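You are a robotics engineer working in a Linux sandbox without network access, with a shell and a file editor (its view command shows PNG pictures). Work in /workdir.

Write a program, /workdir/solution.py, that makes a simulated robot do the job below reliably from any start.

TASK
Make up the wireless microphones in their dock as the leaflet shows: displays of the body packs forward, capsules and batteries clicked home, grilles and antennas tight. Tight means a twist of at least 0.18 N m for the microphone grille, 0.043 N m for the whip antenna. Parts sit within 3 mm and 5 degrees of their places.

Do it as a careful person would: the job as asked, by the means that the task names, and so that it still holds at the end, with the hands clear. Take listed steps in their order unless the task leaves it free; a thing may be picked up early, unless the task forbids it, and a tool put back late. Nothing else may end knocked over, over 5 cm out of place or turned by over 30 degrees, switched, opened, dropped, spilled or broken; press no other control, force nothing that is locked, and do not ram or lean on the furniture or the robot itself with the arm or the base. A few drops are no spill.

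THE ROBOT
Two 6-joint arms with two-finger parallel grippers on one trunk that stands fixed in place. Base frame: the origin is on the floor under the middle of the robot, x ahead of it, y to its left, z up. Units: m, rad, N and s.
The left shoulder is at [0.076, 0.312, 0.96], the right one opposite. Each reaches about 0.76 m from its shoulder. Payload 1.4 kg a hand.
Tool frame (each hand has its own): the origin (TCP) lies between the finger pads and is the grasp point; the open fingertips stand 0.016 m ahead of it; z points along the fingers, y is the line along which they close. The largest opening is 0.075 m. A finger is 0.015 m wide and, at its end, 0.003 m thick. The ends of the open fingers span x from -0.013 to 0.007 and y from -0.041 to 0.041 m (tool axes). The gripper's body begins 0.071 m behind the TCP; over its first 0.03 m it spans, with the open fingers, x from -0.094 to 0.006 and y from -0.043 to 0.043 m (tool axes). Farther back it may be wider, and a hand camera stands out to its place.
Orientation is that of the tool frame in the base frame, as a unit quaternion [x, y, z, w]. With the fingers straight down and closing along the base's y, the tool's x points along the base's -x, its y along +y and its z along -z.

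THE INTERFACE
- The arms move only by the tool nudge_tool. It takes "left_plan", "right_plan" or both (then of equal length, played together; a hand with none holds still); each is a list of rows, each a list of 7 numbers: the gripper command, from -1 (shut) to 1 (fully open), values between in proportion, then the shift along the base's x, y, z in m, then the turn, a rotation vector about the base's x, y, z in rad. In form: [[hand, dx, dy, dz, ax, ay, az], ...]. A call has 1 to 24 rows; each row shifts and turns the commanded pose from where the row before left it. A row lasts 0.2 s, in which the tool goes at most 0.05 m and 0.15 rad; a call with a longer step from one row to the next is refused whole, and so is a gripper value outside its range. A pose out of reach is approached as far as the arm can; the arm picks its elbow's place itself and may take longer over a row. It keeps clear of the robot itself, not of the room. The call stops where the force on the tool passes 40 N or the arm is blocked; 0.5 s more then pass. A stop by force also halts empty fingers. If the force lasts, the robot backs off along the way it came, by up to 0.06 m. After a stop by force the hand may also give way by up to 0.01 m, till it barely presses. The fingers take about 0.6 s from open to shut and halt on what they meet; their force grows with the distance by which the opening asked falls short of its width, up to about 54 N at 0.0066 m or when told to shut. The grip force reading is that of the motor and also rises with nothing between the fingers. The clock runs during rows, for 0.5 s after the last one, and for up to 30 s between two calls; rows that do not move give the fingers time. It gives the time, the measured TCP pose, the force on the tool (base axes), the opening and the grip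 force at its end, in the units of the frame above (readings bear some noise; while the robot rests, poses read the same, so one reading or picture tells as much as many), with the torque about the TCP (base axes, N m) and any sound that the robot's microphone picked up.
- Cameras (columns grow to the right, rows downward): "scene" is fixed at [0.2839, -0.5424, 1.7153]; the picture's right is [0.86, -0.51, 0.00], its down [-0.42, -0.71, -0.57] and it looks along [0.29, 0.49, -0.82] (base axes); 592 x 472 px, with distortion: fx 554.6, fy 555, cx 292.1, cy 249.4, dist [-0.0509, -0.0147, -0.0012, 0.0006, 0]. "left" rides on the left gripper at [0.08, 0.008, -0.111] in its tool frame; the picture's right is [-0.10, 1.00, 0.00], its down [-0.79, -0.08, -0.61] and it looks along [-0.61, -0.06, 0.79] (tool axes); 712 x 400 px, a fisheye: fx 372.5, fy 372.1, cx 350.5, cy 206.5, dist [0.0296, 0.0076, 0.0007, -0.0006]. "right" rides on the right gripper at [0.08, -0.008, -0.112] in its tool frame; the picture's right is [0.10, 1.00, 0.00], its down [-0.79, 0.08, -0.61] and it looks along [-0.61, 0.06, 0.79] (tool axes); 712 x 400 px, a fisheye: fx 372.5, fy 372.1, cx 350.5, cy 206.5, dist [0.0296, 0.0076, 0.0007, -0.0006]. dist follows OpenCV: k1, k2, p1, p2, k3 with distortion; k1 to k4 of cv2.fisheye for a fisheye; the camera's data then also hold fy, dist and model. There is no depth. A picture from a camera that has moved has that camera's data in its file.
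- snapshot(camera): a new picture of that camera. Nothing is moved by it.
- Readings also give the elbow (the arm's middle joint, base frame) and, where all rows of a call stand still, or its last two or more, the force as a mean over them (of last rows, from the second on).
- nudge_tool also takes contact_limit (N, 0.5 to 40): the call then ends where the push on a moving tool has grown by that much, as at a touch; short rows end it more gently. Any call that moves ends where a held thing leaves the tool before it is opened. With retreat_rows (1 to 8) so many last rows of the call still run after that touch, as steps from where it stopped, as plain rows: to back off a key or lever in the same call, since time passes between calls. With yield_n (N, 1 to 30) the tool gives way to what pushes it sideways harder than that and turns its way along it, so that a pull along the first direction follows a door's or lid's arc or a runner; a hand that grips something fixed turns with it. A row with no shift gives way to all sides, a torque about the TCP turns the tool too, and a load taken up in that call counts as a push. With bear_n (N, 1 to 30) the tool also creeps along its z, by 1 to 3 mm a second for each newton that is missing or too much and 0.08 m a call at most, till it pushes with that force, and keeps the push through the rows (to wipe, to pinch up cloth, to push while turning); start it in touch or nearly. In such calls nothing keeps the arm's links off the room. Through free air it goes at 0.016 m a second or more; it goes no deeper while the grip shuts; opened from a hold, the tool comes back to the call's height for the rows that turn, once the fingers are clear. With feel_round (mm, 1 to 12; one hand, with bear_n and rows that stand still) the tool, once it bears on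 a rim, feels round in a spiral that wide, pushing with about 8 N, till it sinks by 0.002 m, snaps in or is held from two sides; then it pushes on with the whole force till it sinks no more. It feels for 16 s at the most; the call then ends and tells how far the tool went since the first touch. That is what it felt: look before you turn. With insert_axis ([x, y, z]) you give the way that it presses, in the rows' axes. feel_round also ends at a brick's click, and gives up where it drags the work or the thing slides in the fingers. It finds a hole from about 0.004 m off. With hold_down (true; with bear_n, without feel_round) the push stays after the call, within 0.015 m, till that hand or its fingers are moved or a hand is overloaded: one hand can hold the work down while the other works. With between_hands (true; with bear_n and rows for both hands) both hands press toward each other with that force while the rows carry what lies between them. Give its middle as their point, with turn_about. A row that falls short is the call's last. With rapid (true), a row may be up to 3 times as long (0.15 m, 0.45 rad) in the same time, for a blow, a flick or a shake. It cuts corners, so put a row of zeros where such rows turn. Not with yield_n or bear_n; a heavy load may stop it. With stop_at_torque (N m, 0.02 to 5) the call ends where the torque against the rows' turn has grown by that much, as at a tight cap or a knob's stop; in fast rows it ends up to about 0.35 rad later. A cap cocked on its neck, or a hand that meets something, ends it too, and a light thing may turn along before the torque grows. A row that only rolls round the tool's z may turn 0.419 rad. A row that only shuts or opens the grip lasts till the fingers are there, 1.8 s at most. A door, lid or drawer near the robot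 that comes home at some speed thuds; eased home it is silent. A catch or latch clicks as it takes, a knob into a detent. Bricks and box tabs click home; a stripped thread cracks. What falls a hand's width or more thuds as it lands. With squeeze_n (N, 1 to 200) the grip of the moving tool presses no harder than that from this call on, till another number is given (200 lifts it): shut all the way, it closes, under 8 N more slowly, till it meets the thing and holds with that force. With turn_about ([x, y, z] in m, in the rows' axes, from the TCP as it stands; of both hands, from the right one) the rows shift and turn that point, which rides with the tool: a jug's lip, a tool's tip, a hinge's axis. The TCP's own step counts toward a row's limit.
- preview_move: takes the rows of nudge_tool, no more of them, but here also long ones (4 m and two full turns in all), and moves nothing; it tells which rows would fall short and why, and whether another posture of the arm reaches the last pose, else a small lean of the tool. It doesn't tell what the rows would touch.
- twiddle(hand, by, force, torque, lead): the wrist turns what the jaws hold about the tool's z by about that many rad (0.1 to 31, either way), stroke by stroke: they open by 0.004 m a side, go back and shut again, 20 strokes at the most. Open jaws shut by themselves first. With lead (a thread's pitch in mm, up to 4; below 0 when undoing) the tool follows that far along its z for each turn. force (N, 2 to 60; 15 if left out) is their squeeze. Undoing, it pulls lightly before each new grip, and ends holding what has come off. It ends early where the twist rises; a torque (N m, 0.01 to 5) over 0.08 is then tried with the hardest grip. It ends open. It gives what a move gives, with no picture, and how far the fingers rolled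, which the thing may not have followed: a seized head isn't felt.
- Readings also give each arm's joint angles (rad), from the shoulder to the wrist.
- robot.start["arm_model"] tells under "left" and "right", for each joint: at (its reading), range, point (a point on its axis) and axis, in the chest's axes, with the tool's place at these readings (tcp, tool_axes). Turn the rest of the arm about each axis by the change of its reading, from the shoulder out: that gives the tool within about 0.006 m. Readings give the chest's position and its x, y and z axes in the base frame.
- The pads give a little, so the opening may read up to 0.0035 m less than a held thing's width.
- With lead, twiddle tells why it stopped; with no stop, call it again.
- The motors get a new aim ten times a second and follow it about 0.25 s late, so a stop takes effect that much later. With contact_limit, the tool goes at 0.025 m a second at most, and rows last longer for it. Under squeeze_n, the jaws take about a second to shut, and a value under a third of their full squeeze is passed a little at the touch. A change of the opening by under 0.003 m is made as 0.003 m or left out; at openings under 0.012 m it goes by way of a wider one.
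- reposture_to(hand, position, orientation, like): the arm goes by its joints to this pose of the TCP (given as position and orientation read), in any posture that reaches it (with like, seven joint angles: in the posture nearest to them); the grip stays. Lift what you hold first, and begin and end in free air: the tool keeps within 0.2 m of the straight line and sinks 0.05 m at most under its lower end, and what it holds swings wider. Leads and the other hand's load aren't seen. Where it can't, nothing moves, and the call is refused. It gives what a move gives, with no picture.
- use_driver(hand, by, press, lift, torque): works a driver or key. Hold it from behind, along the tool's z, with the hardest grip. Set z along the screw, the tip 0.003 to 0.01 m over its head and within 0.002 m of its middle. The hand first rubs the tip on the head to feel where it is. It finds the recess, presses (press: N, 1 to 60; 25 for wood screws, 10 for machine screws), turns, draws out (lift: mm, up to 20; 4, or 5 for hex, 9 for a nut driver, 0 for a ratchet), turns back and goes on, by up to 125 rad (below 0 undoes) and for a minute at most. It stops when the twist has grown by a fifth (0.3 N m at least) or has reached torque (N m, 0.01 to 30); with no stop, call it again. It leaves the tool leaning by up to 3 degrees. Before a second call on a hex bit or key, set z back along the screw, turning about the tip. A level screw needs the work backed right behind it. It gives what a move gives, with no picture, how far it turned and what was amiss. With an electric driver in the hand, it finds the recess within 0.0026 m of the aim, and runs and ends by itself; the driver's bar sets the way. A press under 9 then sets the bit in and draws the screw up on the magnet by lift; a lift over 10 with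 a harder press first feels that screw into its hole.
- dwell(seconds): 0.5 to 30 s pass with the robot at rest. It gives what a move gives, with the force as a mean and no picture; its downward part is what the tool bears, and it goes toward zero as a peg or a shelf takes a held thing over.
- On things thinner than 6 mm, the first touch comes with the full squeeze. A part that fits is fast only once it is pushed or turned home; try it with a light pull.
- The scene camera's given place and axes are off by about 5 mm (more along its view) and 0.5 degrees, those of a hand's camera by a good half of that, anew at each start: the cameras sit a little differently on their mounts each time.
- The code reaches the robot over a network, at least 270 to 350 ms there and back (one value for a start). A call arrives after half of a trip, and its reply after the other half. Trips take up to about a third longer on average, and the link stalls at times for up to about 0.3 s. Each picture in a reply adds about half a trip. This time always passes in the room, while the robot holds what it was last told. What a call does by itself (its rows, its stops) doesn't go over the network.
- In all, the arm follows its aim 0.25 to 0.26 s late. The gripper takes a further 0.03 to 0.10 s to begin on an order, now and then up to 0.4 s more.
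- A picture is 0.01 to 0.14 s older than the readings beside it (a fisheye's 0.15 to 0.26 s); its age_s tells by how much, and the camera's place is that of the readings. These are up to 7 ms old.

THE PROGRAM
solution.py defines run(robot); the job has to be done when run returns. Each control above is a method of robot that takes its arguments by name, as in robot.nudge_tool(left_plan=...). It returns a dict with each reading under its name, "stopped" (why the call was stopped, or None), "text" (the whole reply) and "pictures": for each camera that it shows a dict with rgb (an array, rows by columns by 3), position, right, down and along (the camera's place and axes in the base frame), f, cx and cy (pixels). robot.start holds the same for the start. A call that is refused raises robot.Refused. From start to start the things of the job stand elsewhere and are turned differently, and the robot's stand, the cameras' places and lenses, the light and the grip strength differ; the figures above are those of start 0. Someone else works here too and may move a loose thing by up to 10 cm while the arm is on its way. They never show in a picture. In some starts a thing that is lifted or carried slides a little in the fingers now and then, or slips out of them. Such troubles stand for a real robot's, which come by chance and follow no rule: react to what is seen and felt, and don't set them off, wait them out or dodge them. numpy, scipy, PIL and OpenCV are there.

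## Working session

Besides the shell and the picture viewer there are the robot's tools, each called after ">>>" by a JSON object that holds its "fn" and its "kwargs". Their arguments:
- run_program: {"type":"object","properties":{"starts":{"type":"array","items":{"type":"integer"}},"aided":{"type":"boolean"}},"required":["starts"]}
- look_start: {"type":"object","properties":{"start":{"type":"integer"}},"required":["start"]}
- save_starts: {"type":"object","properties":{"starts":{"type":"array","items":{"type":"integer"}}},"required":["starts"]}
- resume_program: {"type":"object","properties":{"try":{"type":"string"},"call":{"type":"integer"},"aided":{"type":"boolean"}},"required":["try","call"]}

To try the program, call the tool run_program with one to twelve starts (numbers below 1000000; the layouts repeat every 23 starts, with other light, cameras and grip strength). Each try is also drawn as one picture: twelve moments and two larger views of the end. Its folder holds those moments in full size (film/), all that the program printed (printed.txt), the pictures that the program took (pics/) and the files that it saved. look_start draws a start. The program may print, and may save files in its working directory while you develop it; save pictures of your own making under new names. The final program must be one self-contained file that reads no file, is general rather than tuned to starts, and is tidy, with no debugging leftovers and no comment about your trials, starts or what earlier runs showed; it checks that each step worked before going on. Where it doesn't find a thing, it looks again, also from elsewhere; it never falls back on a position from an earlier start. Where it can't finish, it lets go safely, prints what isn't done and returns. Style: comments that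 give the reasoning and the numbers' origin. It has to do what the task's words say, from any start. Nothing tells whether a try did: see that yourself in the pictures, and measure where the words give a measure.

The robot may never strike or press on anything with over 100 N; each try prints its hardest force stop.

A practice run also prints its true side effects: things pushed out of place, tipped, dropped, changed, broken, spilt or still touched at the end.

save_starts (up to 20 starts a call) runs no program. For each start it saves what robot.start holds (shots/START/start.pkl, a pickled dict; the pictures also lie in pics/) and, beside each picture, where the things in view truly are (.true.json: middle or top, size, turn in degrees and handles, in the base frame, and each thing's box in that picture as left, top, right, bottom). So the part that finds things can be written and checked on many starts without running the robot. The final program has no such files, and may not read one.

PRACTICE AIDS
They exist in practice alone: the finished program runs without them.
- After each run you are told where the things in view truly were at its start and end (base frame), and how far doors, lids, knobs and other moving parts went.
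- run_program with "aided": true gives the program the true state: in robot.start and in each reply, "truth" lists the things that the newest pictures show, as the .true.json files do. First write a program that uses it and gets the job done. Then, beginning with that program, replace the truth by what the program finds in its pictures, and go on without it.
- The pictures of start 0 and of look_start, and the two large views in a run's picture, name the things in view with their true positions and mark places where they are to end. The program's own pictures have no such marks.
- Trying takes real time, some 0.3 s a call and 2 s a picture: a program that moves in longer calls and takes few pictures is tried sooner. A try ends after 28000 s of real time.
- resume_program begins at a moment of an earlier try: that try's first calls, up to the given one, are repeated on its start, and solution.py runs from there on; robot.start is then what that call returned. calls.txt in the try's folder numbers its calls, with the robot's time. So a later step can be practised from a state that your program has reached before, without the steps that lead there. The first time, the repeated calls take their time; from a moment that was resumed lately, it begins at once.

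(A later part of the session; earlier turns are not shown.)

View /tmp/h225b.png

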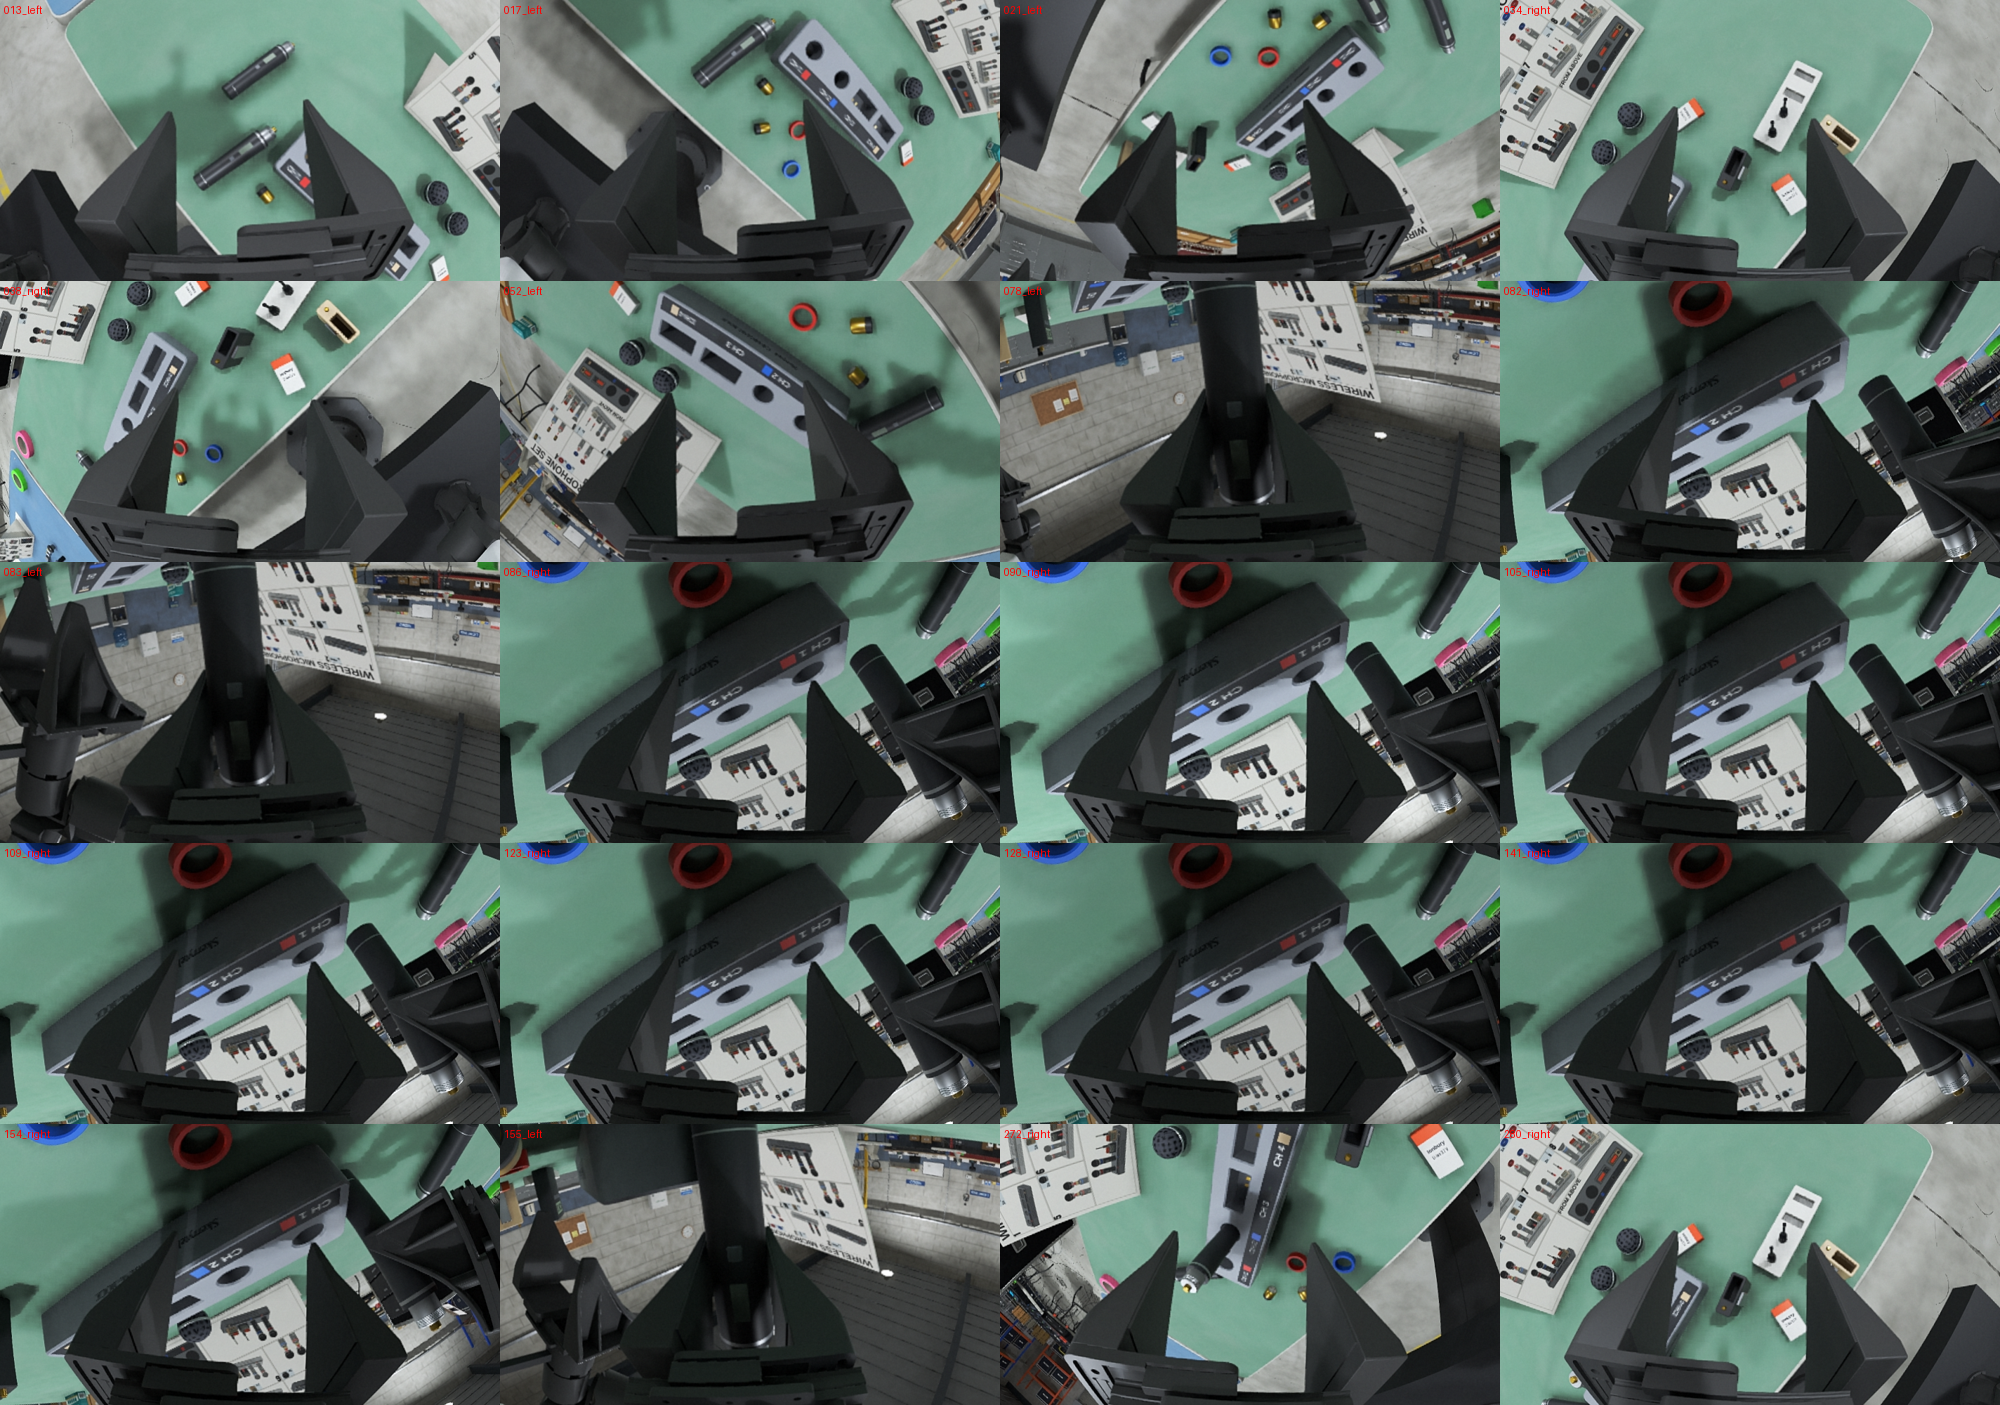

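```bash
cd /workdir; grep -n "\.grain" src/[fghi]_*.py | cut -c1-170; grep -n "^RESTS\|^FALLS" -A4 src/*.py | cut -c1-200; ls dev/*.py dev/*.sh | tr '\n' ' '; echo; for d in $(ls -d runs/05[2-9]_* runs/06*_* ); do n=$(grep -c "bare dock" $d/printed.txt); e=$(grep -c "^== " $d/printed.txt); [ $e -gt 10 ] && echo -n "$(basename $d):$n/$e "; done; echo; grep -l "dock is" runs/06[14]_*/printed.txt; ls -d runs/*/pics | tail -20; cat runs/064_start225/pics/082_right.json | head -30; cat dev/full.py | head -60
```

```text
src/g_skills.py:213:        if not (thing.grain > grain if thing.loose else thing.grain == np.inf):
src/g_skills.py:215:        if thing.shape is DOCK and thing.grain == np.inf:
src/g_skills.py:219:            if thing.grain < (CLEAR_GRAIN if thing.fell else np.inf) or not thing.loose:
src/g_skills.py:225:        thing.grain = min(thing.grain, grain)
src/g_skills.py:231:        missed = not self.sees(arm, thing) and (thing.loose or thing.root.grain == np.inf)
src/g_skills.py:233:        hidden = self.failures and thing in self.seen and self.seen[thing][0] <= 8 and thing.root.grain < np.inf
src/g_skills.py:235:            thing.root.grain = np.inf
src/h_fitting.py:50:            seat.base.grain = seat.base.root.grain = np.inf
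src/h_making_way.py:181:            thing.grain, thing.fell = np.inf, True
src/i_job.py:76:            thing.grain = np.inf  # perhaps it doesn't lie as it seems to
src/b_shapes.py:211:RESTS = {HANDLE: [lying(15, 2 / 135)], CAPSULE: [lying(10), UPRIGHT], ANTENNA: [lying(6.4)],
src/b_shapes.py-212-         BATTERY: [lying(7, 0, np.pi / 2), UPRIGHT]}
src/b_shapes.py-213-FALLEN_PACK = [lying(12, 0, np.pi / 2), lying(15.7, 0, -np.pi / 2), lying(32), lying(32, 0, np.pi)]
src/b_shapes.py:214:FALLS = {CAPSULE: [upside_down(CAPSULE)], GRILLE: [rolled(facet) for facet in (90, 111, 133, 156, 180)],
src/b_shapes.py-215-         BATTERY: [upside_down(BATTERY), lying(18.1)], BLACK_PACK: FALLEN_PACK, BEIGE_PACK: FALLEN_PACK,
src/b_shapes.py-216-         **dict.fromkeys(RINGS, [lying(17.7)])}
src/b_shapes.py-217-# So near the table the hand can't turn a part from its head onto its foot, but onto its side. The capsule is let go
src/b_shapes.py-218-# short of lying, and tips over.
dev/aided.py dev/an1.py dev/an10.py dev/an11.py dev/an12.py dev/an13.py dev/an2.py dev/an3.py dev/an4.py dev/an4b.py dev/an5.py dev/an6.py dev/an7.py dev/an8.py dev/an9.py dev/build.sh dev/common.py dev/crops.py dev/dbg.py dev/drops.py dev/dry.py dev/dryall.sh dev/ed.py dev/fall.sh dev/feas.py dev/feas2.py dev/feasall.sh dev/final.sh dev/final_061.py dev/final_064.py dev/fnd.py dev/full.py dev/gap.py dev/geo.py dev/head.py dev/kin.py dev/lint.py dev/log.py dev/log.sh dev/mont.py dev/offline.py dev/ovs.py dev/parts0.py dev/plot.py dev/profile.py dev/props.py dev/prune.sh dev/rect.py dev/rp.py dev/seg.sh dev/shapefit.py dev/sheet.py dev/solution_047.py dev/st.py dev/st59.py dev/stress.py dev/t1.py dev/t10.py dev/t100.py dev/t101.py dev/t101.sh dev/t11.py dev/t12.py dev/t13.py dev/t14.py dev/t15.py dev/t16.py dev/t17.py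 dev/t18.py dev/t19.py dev/t2.py dev/t20.py dev/t21.py dev/t22.py dev/t23.py dev/t24.py dev/t25.py dev/t26.py dev/t27.py dev/t28.py dev/t29.py dev/t3.py dev/t30.py dev/t31.py dev/t32.py dev/t33.py dev/t34.py dev/t35.py dev/t4.py dev/t40.py dev/t41.py dev/t42.py dev/t5.py dev/t50.py dev/t51.py dev/t52.py dev/t53.py dev/t6.py dev/t60.py dev/t61.py dev/t62.py dev/t63.py dev/t64.py dev/t65.py dev/t65b.py dev/t66.py dev/t67.py dev/t68.py dev/t69.py dev/t7.py dev/t70.py dev/t71.py dev/t72.py dev/t73.py dev/t74.py dev/t75.py dev/t76.py dev/t76.sh dev/t77.py dev/t78.py dev/t79.py dev/t8.py dev/t80.py dev/t81.py dev/t82.py dev/t9.py dev/t90.py dev/t91.py dev/t92.py dev/t93.py dev/t94.py dev/t95.py dev/t95.sh dev/t96.py dev/t97.py dev/t98.py dev/t98.sh dev/t99.py dev/tail.py dev/tr.sh dev/track0.py dev/truth_tab.py dev/x1.py dev/x10.py dev/x11.py dev/x12.py dev/x13.py dev/x14.py dev/x15.py dev/x16.py dev/x17.py dev/x2.py dev/x3.py dev/x4.py dev/x5.py dev/x6.py dev/x7.py dev/x8.py dev/x9.py dev/x_base.py 

runs/064_start225/printed.txt
runs/002_start1/pics
runs/064_start219/pics
runs/064_start220/pics
runs/064_start221/pics
runs/064_start222/pics
runs/064_start223/pics
runs/064_start224/pics
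runs/064_start225/pics
runs/064_start226/pics
runs/064_start227/pics
runs/064_start228/pics
runs/064_start229/pics
runs/064_start230/pics
{"position": [0.3279, 0.0396, 0.8766], "right": [0.1674, 0.9111, 0.3768], "down": [0.371, -0.4123, 0.8321], "along": [0.9135, 0.0005, -0.4069], "f": 372.5, "cx": 350.5, "cy": 206.5, "fy": 372.1, "dist": [0.0296, 0.0076, 0.0007, -0.0006], "model": "fisheye", "age_s": 0.214}def run(robot):
    job = Job(Spy(robot)); job.work()
    builtins.print('t=%.0f calls=%d looks=%d undone=%s' % (job.world.robot.t, job.world.robot.n, LOOKS[0], [s.name for s in job.seats if not s.done]))grep: runs/052_start94/printed.txt: No such file or directory
grep: runs/052_start94/printed.txt: No such file or directory
bash: [: -gt: unary operator expected
grep: runs/052_start96/printed.txt: No such file or directory
grep: runs/052_start96/printed.txt: No such file or directory
bash: [: -gt: unary operator expected
grep: runs/053_start94/printed.txt: No such file or directory
grep: runs/053_start94/printed.txt: No such file or directory
bash: [: -gt: unary operator expected
grep: runs/054_start115/printed.txt: No such file or directory
grep: runs/054_start115/printed.txt: No such file or directory
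bash: [: -gt: unary operator expected
grep: runs/054_start116/printed.txt: No such file or directory
grep: runs/054_start116/printed.txt: No such file or directory
bash: [: -gt: unary operator expected
grep: runs/054_start117/printed.txt: No such file or directory
grep: runs/054_start117/printed.txt: No such file or directory
bash: [: -gt: unary operator expected
grep: runs/054_start118/printed.txt: No such file or directory
grep: runs/054_start118/printed.txt: No such file or directory
bash: [: -gt: unary operator expected
grep: runs/054_start119/printed.txt: No such file or directory
grep: runs/054_start119/printed.txt: No such file or directory
bash: [: -gt: unary operator expected
grep: runs/054_start121/printed.txt: No such file or directory
grep: runs/054_start121/printed.txt: No such file or directory
bash: [: -gt: unary operator expected
grep: runs/054_start123/printed.txt: No such file or directory
grep: runs/054_start123/printed.txt: No such file or directory
bash: [: -gt: unary operator expected
grep: runs/054_start124/printed.txt: No such file or directory
grep: runs/054_start124/printed.txt: No such file or directory
bash: [: -gt: unary operator expected
grep: runs/054_start125/printed.txt: No such file or directory
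grep: runs/054_start125/printed.txt: No such file or directory
bash: [: -gt: unary operator expected
grep: runs/054_start126/printed.txt: No such file or directory
grep: runs/054_start126/printed.txt: No such file or directory
bash: [: -gt: unary operator expected
grep: runs/054_start128/printed.txt: No such file or directory
grep: runs/054_start128/printed.txt: No such file or directory
bash: [: -gt: unary operator expected
grep: runs/054_start135/printed.txt: No such file or directory
grep: runs/054_start135/printed.txt: No such file or directory
bash: [: -gt: unary operator expected
grep: runs/055_start123/printed.txt: No such file or directory
grep: runs/055_start123/printed.txt: No such file or directory
bash: [: -gt: unary operator expected
```

```bash
cd /workdir; for s in 219 220 221 222 223 224 226 227 228 229 230; do echo "$s: $(ls runs/064_start$s/pics | grep -c 'scene.png') scene, $(wc -l < runs/064_start$s/printed.txt) lines"; done
python3 - <<'E'
def sub(f,a,b):
    s=open(f).read(); assert s.count(a)==1,(f,a); open(f,'w').write(s.replace(a,b))
sub('src/g_skills.py','''            if any(seen.root is thing and length > 30 and share < 0.5 for seen, (length, share) in self.seen.items()):
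                self.lose(thing)
''','''            amiss = [seen for seen, (length, share) in self.seen.items() if seen.root is thing and length > 30 and share < 0.5]
            if amiss:
                # Where finding the dock anew has not helped, it is the part in it that isn't there.
                for rider in [t for t in amiss if t.parent is thing and thing not in amiss and self.failures > 1]:
                    self.inspect(rider)
                self.lose(thing)
''')
sub('src/e_sight.py','''            self.things.append(thing)
        if parent:
''','''            self.things.append(thing)
        # The dock may have been moved before its last part went in, and that part then stands beside it.
        if thing.shape is DOCK and np.linalg.norm(T[:3, 3] - thing.T[:3, 3]) > 0.02:
            for rider in [t for t in self.things if t.parent is thing]:
                rider.grain = np.inf
        if parent:
''')
sub('src/h_fitting.py','''        if max(shares, default=1) < 0.45:
''','''        print('   watch', np.round(shares, 2), seat.base.root.grain, self.seen.get(seat.base))  # DEV
        # Most edges still fit a dock that has been moved along itself, but the table shows where its end was.
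        moved = seat.base.loose and seat.base.grain == np.inf and self.failures < 2
        if moved or max(shares, default=1) < 0.45:
''')
E
cat > dev/x18.py <<'E'
def run(robot):
    job = Job(Spy(robot))
    for seat in job.seats[:4]:
        job.attend_to(seat)
    builtins.print('t=%.0f undone=%s' % (job.world.robot.t, [s.name for s in job.seats[:4] if not s.done]))
E
sh dev/build.sh dev/x18.py; df -h /workdir | tail -1
```

```text
219: 5 scene, 3 lines
220: 6 scene, 6 lines
221: 3 scene, 0 lines
222: 3 scene, 0 lines
223: 8 scene, 2 lines
224: 4 scene, 2 lines
226: 4 scene, 2 lines
227: 3 scene, 0 lines
228: 4 scene, 1 lines
229: 5 scene, 2 lines
230: 11 scene, 9 lines
/dev/vda        252G  4.5G   77G   6% /
```

>>> {"fn": "run_program", "kwargs": {"starts": [225], "aided": true}}

```text
start 225: the program ran to its end; ended at 378 s after 252 calls; force stops 0; side effects: none; picture: runs/065_start225/film.png
truly, at the start (base frame, m): charging dock middle [0.541, 0.038, 0.765], turned -83.0 degrees; microphone handle middle [0.441, 0.245, 0.758], turned -94.0 degrees; red channel ring middle [0.427, 0.054, 0.748], turned -150.0 degrees; microphone handle middle [0.579, 0.342, 0.758], turned -91.0 degrees; blue channel ring middle [0.365, 0.001, 0.748], turned 4.0 degrees; black body pack middle [0.459, -0.198, 0.786], turned 104.0 degrees; beige body pack middle [0.367, -0.334, 0.786], turned -2.0 degrees; microphone capsule middle [0.435, 0.163, 0.752], turned -90.0 degrees; microphone grille middle [0.685, -0.062, 0.77], turned 113.0 degrees; microphone capsule middle [0.38, 0.112, 0.752], turned -38.0 degrees; microphone grille middle [0.686, -0.151, 0.77], turned 176.0 degrees; whip antenna middle [0.454, -0.285, 0.788], turned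 -81.0 degrees; slim battery middle [0.604, -0.218, 0.749], turned -17.0 degrees; whip antenna middle [0.46, -0.325, 0.788], turned -81.0 degrees; slim battery middle [0.367, -0.22, 0.749], turned 71.0 degrees; parts holder middle [0.463, -0.346, 0.75], turned -81.0 degrees
truly, at the end (base frame, m): charging dock middle [0.541, 0.038, 0.765], turned -83.0 degrees; microphone handle middle [0.543, 0.085, 0.834], turned -31.0 degrees; red channel ring middle [0.534, 0.161, 0.893], turned -124.0 degrees; microphone handle middle [0.534, 0.16, 0.834], turned -104.0 degrees; blue channel ring middle [0.365, 0.001, 0.748], turned 4.0 degrees; microphone capsule middle [0.435, 0.163, 0.752], turned -90.0 degrees; microphone grille middle [0.685, -0.062, 0.77], turned 113.0 degrees; microphone capsule middle [0.38, 0.112, 0.752], turned -38.0 degrees; microphone grille middle [0.686, -0.151, 0.77], turned 176.0 degrees; slim battery middle [0.604, -0.218, 0.749], turned -17.0 degrees
t=377 undone=[]
```

>>> {"fn": "resume_program", "kwargs": {"try": "064_start225", "call": 1}}

```text
start 225: the program crashed; ended at 1 s after 0 calls; force stops 0; side effects: none; picture: runs/066_start225/film.png
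truly, at the start (base frame, m): charging dock middle [0.541, 0.038, 0.765], turned -83.0 degrees; microphone handle middle [0.441, 0.245, 0.758], turned -94.0 degrees; red channel ring middle [0.427, 0.054, 0.748], turned -150.0 degrees; microphone handle middle [0.579, 0.342, 0.758], turned -91.0 degrees; blue channel ring middle [0.365, 0.001, 0.748], turned 4.0 degrees; black body pack middle [0.459, -0.198, 0.786], turned 104.0 degrees; beige body pack middle [0.367, -0.334, 0.786], turned -2.0 degrees; microphone capsule middle [0.435, 0.163, 0.752], turned -90.0 degrees; microphone grille middle [0.685, -0.062, 0.77], turned 113.0 degrees; microphone capsule middle [0.38, 0.112, 0.752], turned -38.0 degrees; microphone grille middle [0.686, -0.151, 0.77], turned 176.0 degrees; whip antenna middle [0.454, -0.285, 0.788], turned -81.0 degrees; slim battery middle [0.604, -0.218, 0.749], turned -17.0 degrees; whip antenna middle [0.46, -0.325, 0.788], turned -81.0 degrees; slim battery middle [0.367, -0.22, 0.749], turned 71.0 degrees; parts holder middle [0.463, -0.346, 0.75], turned -81.0 degrees
truly, at the end (base frame, m): charging dock middle [0.541, 0.038, 0.765], turned -83.0 degrees; microphone handle middle [0.441, 0.245, 0.758], turned -94.0 degrees; red channel ring middle [0.427, 0.054, 0.748], turned -150.0 degrees; microphone handle middle [0.579, 0.342, 0.758], turned -91.0 degrees; blue channel ring middle [0.365, 0.001, 0.748], turned 4.0 degrees; black body pack middle [0.459, -0.198, 0.786], turned 104.0 degrees; beige body pack middle [0.367, -0.334, 0.786], turned -2.0 degrees; microphone capsule middle [0.435, 0.163, 0.752], turned -90.0 degrees; microphone grille middle [0.685, -0.062, 0.77], turned 113.0 degrees; microphone capsule middle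 [0.38, 0.112, 0.752], turned -38.0 degrees; microphone grille middle [0.686, -0.151, 0.77], turned 176.0 degrees; whip antenna middle [0.454, -0.285, 0.788], turned -81.0 degrees; slim battery middle [0.604, -0.218, 0.749], turned -17.0 degrees; whip antenna middle [0.46, -0.325, 0.788], turned -81.0 degrees; slim battery middle [0.367, -0.22, 0.749], turned 71.0 degrees; parts holder middle [0.463, -0.346, 0.75], turned -81.0 degrees
Traceback (most recent call last):
  File "solution.py", line 3585, in run
    job = Job(Spy(robot))
  File "solution.py", line 3257, in __init__
    super().__init__(World(robot))
                     ~~~~~^^^^^^^
  File "solution.py", line 1410, in __init__
    self.arms = [Arm(robot, side, self.estimate) for side in BASE]
                 ~~~^^^^^^^^^^^^^^^^^^^^^^^^^^^^
  File "solution.py", line 1081, in __init__
    self.lens = robot.start['pictures'][side]
                ~~~~~~~~~~~~~~~~~~~~~~~^^^^^^
KeyError: 'left'
```

```bash
cd /workdir; grep -n "watch\|bare\|^==\|^CH" runs/065_start225/printed.txt | cut -c1-150 | head -40; echo; d=$(ls -dt runs/* | head -1); echo $d; grep -n "watch\|bare\|^==\|^CH" $d/printed.txt | cut -c1-150 | head -60
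```

```text
runs/066_start225
```

>>> {"fn": "resume_program", "kwargs": {"try": "064_start225", "call": 0}}

```text
refused: call: 1 to 4844 in that try
```

```bash
cd /workdir; ls runs/065_start225; cat dev/log.sh; cat dev/build.sh; sed -n 1075,1110p solution.py; cat dev/head.py dev/tail.py | head -150
```

```text
calls.txt
ck151.pkl
ck199.pkl
ck252.pkl
ck43.pkl
dbg.txt
film
film.png
log.pkl
ov
pics
printed.txt
solution.py
#!/bin/sh
# dev/log.sh RUN : headlines and troubles of a run
grep -v "^   look\|^   register\|^   stroke sq\|^   hop\|^   set in\|^   lowered\|^   seen\|^   press [0-9]\|^CHECK\|^   result\|^   strokes\|^  legs\|snap\|click" /workdir/runs/$1*/dbg.txt | cut -c1-${W:-170} | awk '/^==/{printf "%s%s;", (e?"\n":""), substr($0,3); e=0; next} {printf "\n%s",$0; e=1}'
echo
#!/bin/sh
cd /workdir; cat src/[a-y]_*.py dev/dbg.py "$@" > solution.py; python3 -m py_compile solution.py
        self.lean, self.lag = np.zeros(6), Lag(side)
        self.grip, self.load, self.q, self.partner, self.heard = 1.0, None, None, None, ''
        self.take(robot.start)
        self.home, self.goal, self.command = HOME * MIRROR[side], self.q, self.q
        self.aim, self.aim_unsure = self.read, False
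        self.reserve = 0.0  # room that the robot has been found to want round itself beyond the usual
        self.lens = robot.start['pictures'][side]
        self.mount = inverse(self.read) @ camera_pose(self.lens)
        self.camera = Frame(estimate, self, self.mount, spread_of(2.5, 0.35))

    def take(self, reply):
        """Note the readings of a reply."""
        side = self.side
        angles, mirror = reply[side + '_joint angles'], 1 if side == 'left' else -1
        self.angles = np.array([-mirror * angles[0], angles[1], angles[3], angles[4],
                                mirror * (angles[5] - np.pi / 2), -mirror * angles[6]])
        self.time, self.width = reply['time'], reply[side + '_width']
        self.force = np.array(reply[side + '_contact_force'])
        self.torque = np.array(reply[side + '_wrist_torque'])
        self.set_read(pose(Rotation.from_quat(reply[side + '_orientation']).as_matrix(), reply[side + '_position']))

    def set_read(self, read):
        """Joint angles from both kinds of reading: the pose alone fixes a stretched elbow poorly."""
        J = jacobian(self.side, self.angles)
        weight = np.array([1 / 0.1] * 3 + [1 / 0.5] * 3) ** 2
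        miss = gap(read, tool_at(self.side, self.angles))
        q = self.angles + np.linalg.solve(J.T @ (J * weight[:, None]) + np.eye(6) / 2.0 ** 2, J.T @ (weight * miss))
        if self.q is not None:
            self.estimate.fade(self.play, np.exp(-np.linalg.norm(q - self.q) / 0.4), PLAY)
        self.read, self.q = read, q

    def bend(self, q):
        x = self.estimate.x
        return x[self.offset] + x[self.backlash] * self.lean + x[self.sag] * levers(self.side, q)

    def ends(self):
"""Make up two wireless microphones and two body packs in their dock, in the leaflet's order:
handles, channel rings, capsules, grilles, body packs, antennas, batteries.

The arms are soft and lie some millimetres and degrees from their readings, while the seats leave less than a
millimetre of play. So one estimate holds the poses of all things together with the errors of the arms and cameras,
and each picture refines it: colours find a thing, and the edges of its known shape fix its pose. Grasps and ways are
planned on that estimate. Each step is checked by what is seen, felt or heard. One that fails raises Trouble and is
begun anew from a fresh look, which also takes care of things that have slipped or been moved.
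"""


def run(robot):
    Job(robot).work()
```

```bash
cd /workdir; cat > dev/x18.py <<'E'
def run(robot):
    for c in ('left', 'right', 'scene'):
        if c not in robot.start['pictures']:
            robot.start['pictures'][c] = robot.snapshot(camera=c)['pictures'][c]
    job = Job(Spy(robot))
    for seat in job.seats[:4]:
        job.attend_to(seat)
    builtins.print('t=%.0f undone=%s' % (job.world.robot.t, [s.name for s in job.seats[:4] if not s.done]))
E
sh dev/build.sh dev/x18.py; grep -n "watch\|bare\|^==\|^CH" runs/065_start225/dbg.txt | cut -c1-150 | head -40
```

```text
1:== the dock  t=0
15:CHECKPOINT 43
16:== CH1 handle  t=81
20:CH1 handle: the handle is not where it was thought to be
21:== CH1 handle  t=100
49:   watch [0.9 0.9 0.9 0.9] 0.0014 (np.float64(88.43132866106626), np.float64(0.9262280835276653))
52:   watch [0.9 0.9 0.9 0.9] 0.0014 (np.float64(126.1545851722232), np.float64(0.8707063791717851))
55:   watch [0.9 0.9 0.9 0.9] 0.0014 (np.float64(134.15445807728617), np.float64(0.8842236395553166))
65:   watch [0.9 0.9 0.9 0.9] 0.0014 (np.float64(318.2429354019961), np.float64(0.9432257236261841))
70:CHECKPOINT 151
71:== CH2 handle  t=239
79:   watch [0.8 0.8 0.9] 0.0014 None
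82:   watch [0.8 0.8 0.7] 0.0014 None
91:   watch [0.8 0.8 0.9 0.9] 0.0014 (np.float64(171.01969481625775), np.float64(0.920012500688499))
96:CHECKPOINT 199
97:== CH1 red ring  t=307
105:   watch [0.9 0.9 0.8 0.8] 0.0014 (np.float64(106.92174831395042), np.float64(0.7870295914177455))
108:   watch [0.9 0.9 0.8 0.8] 0.0014 (np.float64(102.94086399458293), np.float64(0.8036022028197682))
111:   watch [0.9 0.9 0.8 0.8] 0.0014 (np.float64(104.43736460762291), np.float64(0.777522049169374))
118:   watch [0.9 0.9 0.8 0.9] 0.0014 (np.float64(118.88378670047041), np.float64(0.8190902382444708))
123:CHECKPOINT 252
```

>>> {"fn": "resume_program", "kwargs": {"try": "064_start225", "call": 1}}

```text
start 225: the program ran to its end; ended at 342 s after 223 calls; force stops 0; side effects: none; picture: runs/067_start225/film.png
truly, at the start (base frame, m): charging dock middle [0.541, 0.038, 0.765], turned -83.0 degrees; microphone handle middle [0.441, 0.245, 0.758], turned -94.0 degrees; red channel ring middle [0.427, 0.054, 0.748], turned -150.0 degrees; microphone handle middle [0.579, 0.342, 0.758], turned -91.0 degrees; blue channel ring middle [0.365, 0.001, 0.748], turned 4.0 degrees; black body pack middle [0.459, -0.198, 0.786], turned 104.0 degrees; beige body pack middle [0.367, -0.334, 0.786], turned -2.0 degrees; microphone capsule middle [0.435, 0.163, 0.752], turned -90.0 degrees; microphone grille middle [0.685, -0.062, 0.77], turned 113.0 degrees; microphone capsule middle [0.38, 0.112, 0.752], turned -38.0 degrees; microphone grille middle [0.686, -0.151, 0.77], turned 176.0 degrees; whip antenna middle [0.454, -0.285, 0.788], turned -81.0 degrees; slim battery middle [0.604, -0.218, 0.749], turned -17.0 degrees; whip antenna middle [0.46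, -0.325, 0.788], turned -81.0 degrees; slim battery middle [0.367, -0.22, 0.749], turned 71.0 degrees; parts holder middle [0.463, -0.346, 0.75], turned -81.0 degrees
truly, at the end (base frame, m): charging dock middle [0.543, -0.016, 0.765], turned -83.0 degrees; microphone handle middle [0.537, 0.106, 0.834], turned -145.0 degrees; red channel ring middle [0.536, 0.106, 0.893], turned -142.0 degrees; microphone handle middle [0.545, 0.031, 0.834], turned -95.0 degrees; blue channel ring middle [0.365, 0.001, 0.748], turned 4.0 degrees; black body pack middle [0.459, -0.198, 0.786], turned 104.0 degrees; microphone capsule middle [0.435, 0.163, 0.752], turned -90.0 degrees; microphone grille middle [0.685, -0.062, 0.77], turned 113.0 degrees; microphone capsule middle [0.38, 0.112, 0.752], turned -38.0 degrees; microphone grille middle [0.686, -0.151, 0.77], turned 176.0 degrees; slim battery middle [0.604, -0.218, 0.749], turned -17.0 degrees; slim battery middle [0.367, -0.22, 0.749], turned 71.0 degrees
t=342 undone=[]
```

```bash
cd /workdir; d=$(ls -dt runs/* | head -1); echo $d; grep -n "watch\|bare\|^==\|^CH" $d/dbg.txt | cut -c1-150 | head -60
```

```text
runs/067_start225
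1:== the dock  t=0
14:CHECKPOINT 38
15:== CH1 handle  t=74
22:   bare dock Rating(evidence=array([-3625.1]), size=array([27590.5]), shown=array([0.8]), match=array([0.3]), bare=array([0.2]))
25:   watch [0.5 0.5 0.8 0.8] inf (np.float64(158.02582248547412), np.float64(0.7690212241488675))
26:CH1 handle: the dock is not where it was thought to be
29:== CH1 handle  t=130
36:   watch [0.9 0.9] 0.0010717460625202686 None
39:   watch [0.9 0.9 0.9 0.9] 0.0010717460625202686 (np.float64(113.94697087021675), np.float64(0.9050847550450163))
49:   watch [0.9 0.9 1.  1. ] 0.0010717460625202686 (np.float64(112.06422250692616), np.float64(0.9639264601934886))
54:CHECKPOINT 105
55:== CH2 handle  t=180
76:   watch [0.8 0.8 0.8] 0.0010717460625202686 None
79:   watch [0.8 0.8 0.9 0.9] 0.0010717460625202686 (np.float64(63.225371481742684), np.float64(0.9091396267600783))
89:   watch [0.8 0.8 1.  0.9] 0.0010717460625202686 (np.float64(247.38796720227919), np.float64(0.9785119419199216))
94:CHECKPOINT 180
95:== CH1 red ring  t=283
103:   watch [0.9 0.9 0.8 0.8] 0.0010717460625202686 (np.float64(103.80543015571956), np.float64(0.7796822439074176))
106:   watch [0.9 0.9 0.8 0.8] 0.0010717460625202686 (np.float64(101.86017806722586), np.float64(0.7719778136916224))
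112:   watch [1.  0.9 0.8 0.9] 0.0010717460625202686 (np.float64(117.12673972512253), np.float64(0.7754186869882949))
117:CHECKPOINT 221
```

```bash
cd /workdir; for s in 219 220 221 222 223 224 225 226 227 228 229 230; do d=runs/064_start$s; echo "$s sol $(stat -c %y $d/solution.py | cut -c12-19) first $(stat -c %y $d/pics/001_scene.png | cut -c12-19) last $(stat -c %y $d/pics/$(ls -t $d/pics | head -1) | cut -c12-19) film $(stat -c %y $d/film.png | cut -c12-19) $(tail -1 $d/calls.txt)"; done; for d in runs/061_*; do echo "$d sol $(stat -c %y $d/solution.py 2>/dev/null| cut -c12-19) film $(stat -c %y $d/film.png 2>/dev/null| cut -c12-19) $(tail -1 $d/calls.txt 2>/dev/null)"; done; for d in runs/065_start225 runs/067_start225; do echo "$d sol $(stat -c %y $d/solution.py | cut -c12-19) first $(stat -c %y $d/pics/$(ls -tr $d/pics | head -1) | cut -c12-19) last $(stat -c %y $d/pics/$(ls -t $d/pics | head -1) | cut -c12-19) film $(stat -c %y $d/film.png | cut -c12-19)"; done; nproc
```

```text
219 sol 09:14:44 first 00:00:00 last 00:00:00 film 00:00:00 1632 2828.6 s nudge_tool
220 sol 09:14:04 first 00:00:00 last 00:00:00 film 00:00:00 1867 3107.1 s nudge_tool
221 sol 09:14:29 first 00:00:00 last 00:00:00 film 00:00:00 1544 2583.7 s nudge_tool
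222 sol 09:14:44 first 00:00:00 last 00:00:00 film 00:00:00 1471 2610.2 s nudge_tool
223 sol 09:14:38 first 00:00:00 last 00:00:00 film 00:00:00 1762 2871.9 s nudge_tool
224 sol 09:14:09 first 00:00:00 last 00:00:00 film 00:00:00 1560 2628.7 s nudge_tool
225 sol 09:14:09 first 00:00:00 last 00:00:00 film 00:00:00 4844 9193.9 s nudge_tool
226 sol 09:14:23 first 00:00:00 last 00:00:00 film 00:00:00 1596 2820.5 s nudge_tool
227 sol 09:14:09 first 00:00:00 last 00:00:00 film 00:00:00 1805 3068.7 s nudge_tool
228 sol 09:14:29 first 00:00:00 last 00:00:00 film 00:00:00 1499 2675.0 s nudge_tool
229 sol 09:14:43 first 00:00:00 last 00:00:00 film 00:00:00 1457 2545.0 s nudge_tool
230 sol 09:14:28 first 00:00:00 last 00:00:00 film 00:00:00 2124 3754.1 s nudge_tool
runs/061_start207 sol  film  1969 3273.0 s nudge_tool
runs/061_start208 sol  film  1666 2870.1 s nudge_tool
runs/061_start209 sol  film  1814 3175.8 s nudge_tool
runs/061_start210 sol  film  1560 2649.9 s nudge_tool
runs/061_start211 sol  film  1700 2920.0 s nudge_tool
runs/061_start212 sol  film  1760 2970.2 s nudge_tool
runs/061_start213 sol  film  1715 2858.0 s nudge_tool
runs/061_start214 sol  film  2291 4182.9 s nudge_tool
runs/061_start215 sol  film  2032 3556.5 s nudge_tool
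runs/061_start216 sol  film  1687 2757.4 s nudge_tool
runs/061_start217 sol  film  1546 2629.4 s nudge_tool
runs/061_start218 sol  film  1510 2540.5 s nudge_tool
runs/065_start225 sol 11:35:03 first 00:00:00 last 00:00:00 film 00:00:00
runs/067_start225 sol 11:41:55 first 00:00:00 last 00:00:00 film 00:00:00
2
```

```bash
cd /workdir; sed -i 's/^PATIENCE = 9000 .*/PATIENCE = 5000  # seconds after which no new attempt is begun; the job takes little more than half of that/' src/i_job.py; sh dev/final.sh; export OPENBLAS_NUM_THREADS=1 PYTHONPATH=$PYTHONPATH:dev; python3 -m py_compile solution.py && echo compiled; timeout 40 python3 dev/lint.py | tail; grep -c DEV solution.py; diff dev/final_064.py solution.py; cp solution.py dev/final_068.py; cp -r src dev/src_068
```

```text
3456 solution.py
compiled
0
1815a1816,1819
>         # The dock may have been moved before its last part went in, and that part then stands beside it.
>         if thing.shape is DOCK and np.linalg.norm(T[:3, 3] - thing.T[:3, 3]) > 0.02:
>             for rider in [t for t in self.things if t.parent is thing]:
>                 rider.grain = np.inf
2440c2444,2448
<             if any(seen.root is thing and length > 30 and share < 0.5 for seen, (length, share) in self.seen.items()):
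---
>             amiss = [seen for seen, (length, share) in self.seen.items() if seen.root is thing and length > 30 and share < 0.5]
>             if amiss:
>                 # Where finding the dock anew has not helped, it is the part in it that isn't there.
>                 for rider in [t for t in amiss if t.parent is thing and thing not in amiss and self.failures > 1]:
>                     self.inspect(rider)
2744c2752,2754
<         if max(shares, default=1) < 0.45:
---
>         # Most edges still fit a dock that has been moved along itself, but the table shows where its end was.
>         moved = seat.base.loose and seat.base.grain == np.inf and self.failures < 2
>         if moved or max(shares, default=1) < 0.45:
3225c3235
< PATIENCE = 9000  # seconds after which no new attempt is begun; the job takes about a third of that
---
> PATIENCE = 5000  # seconds after which no new attempt is begun; the job takes little more than half of that
```

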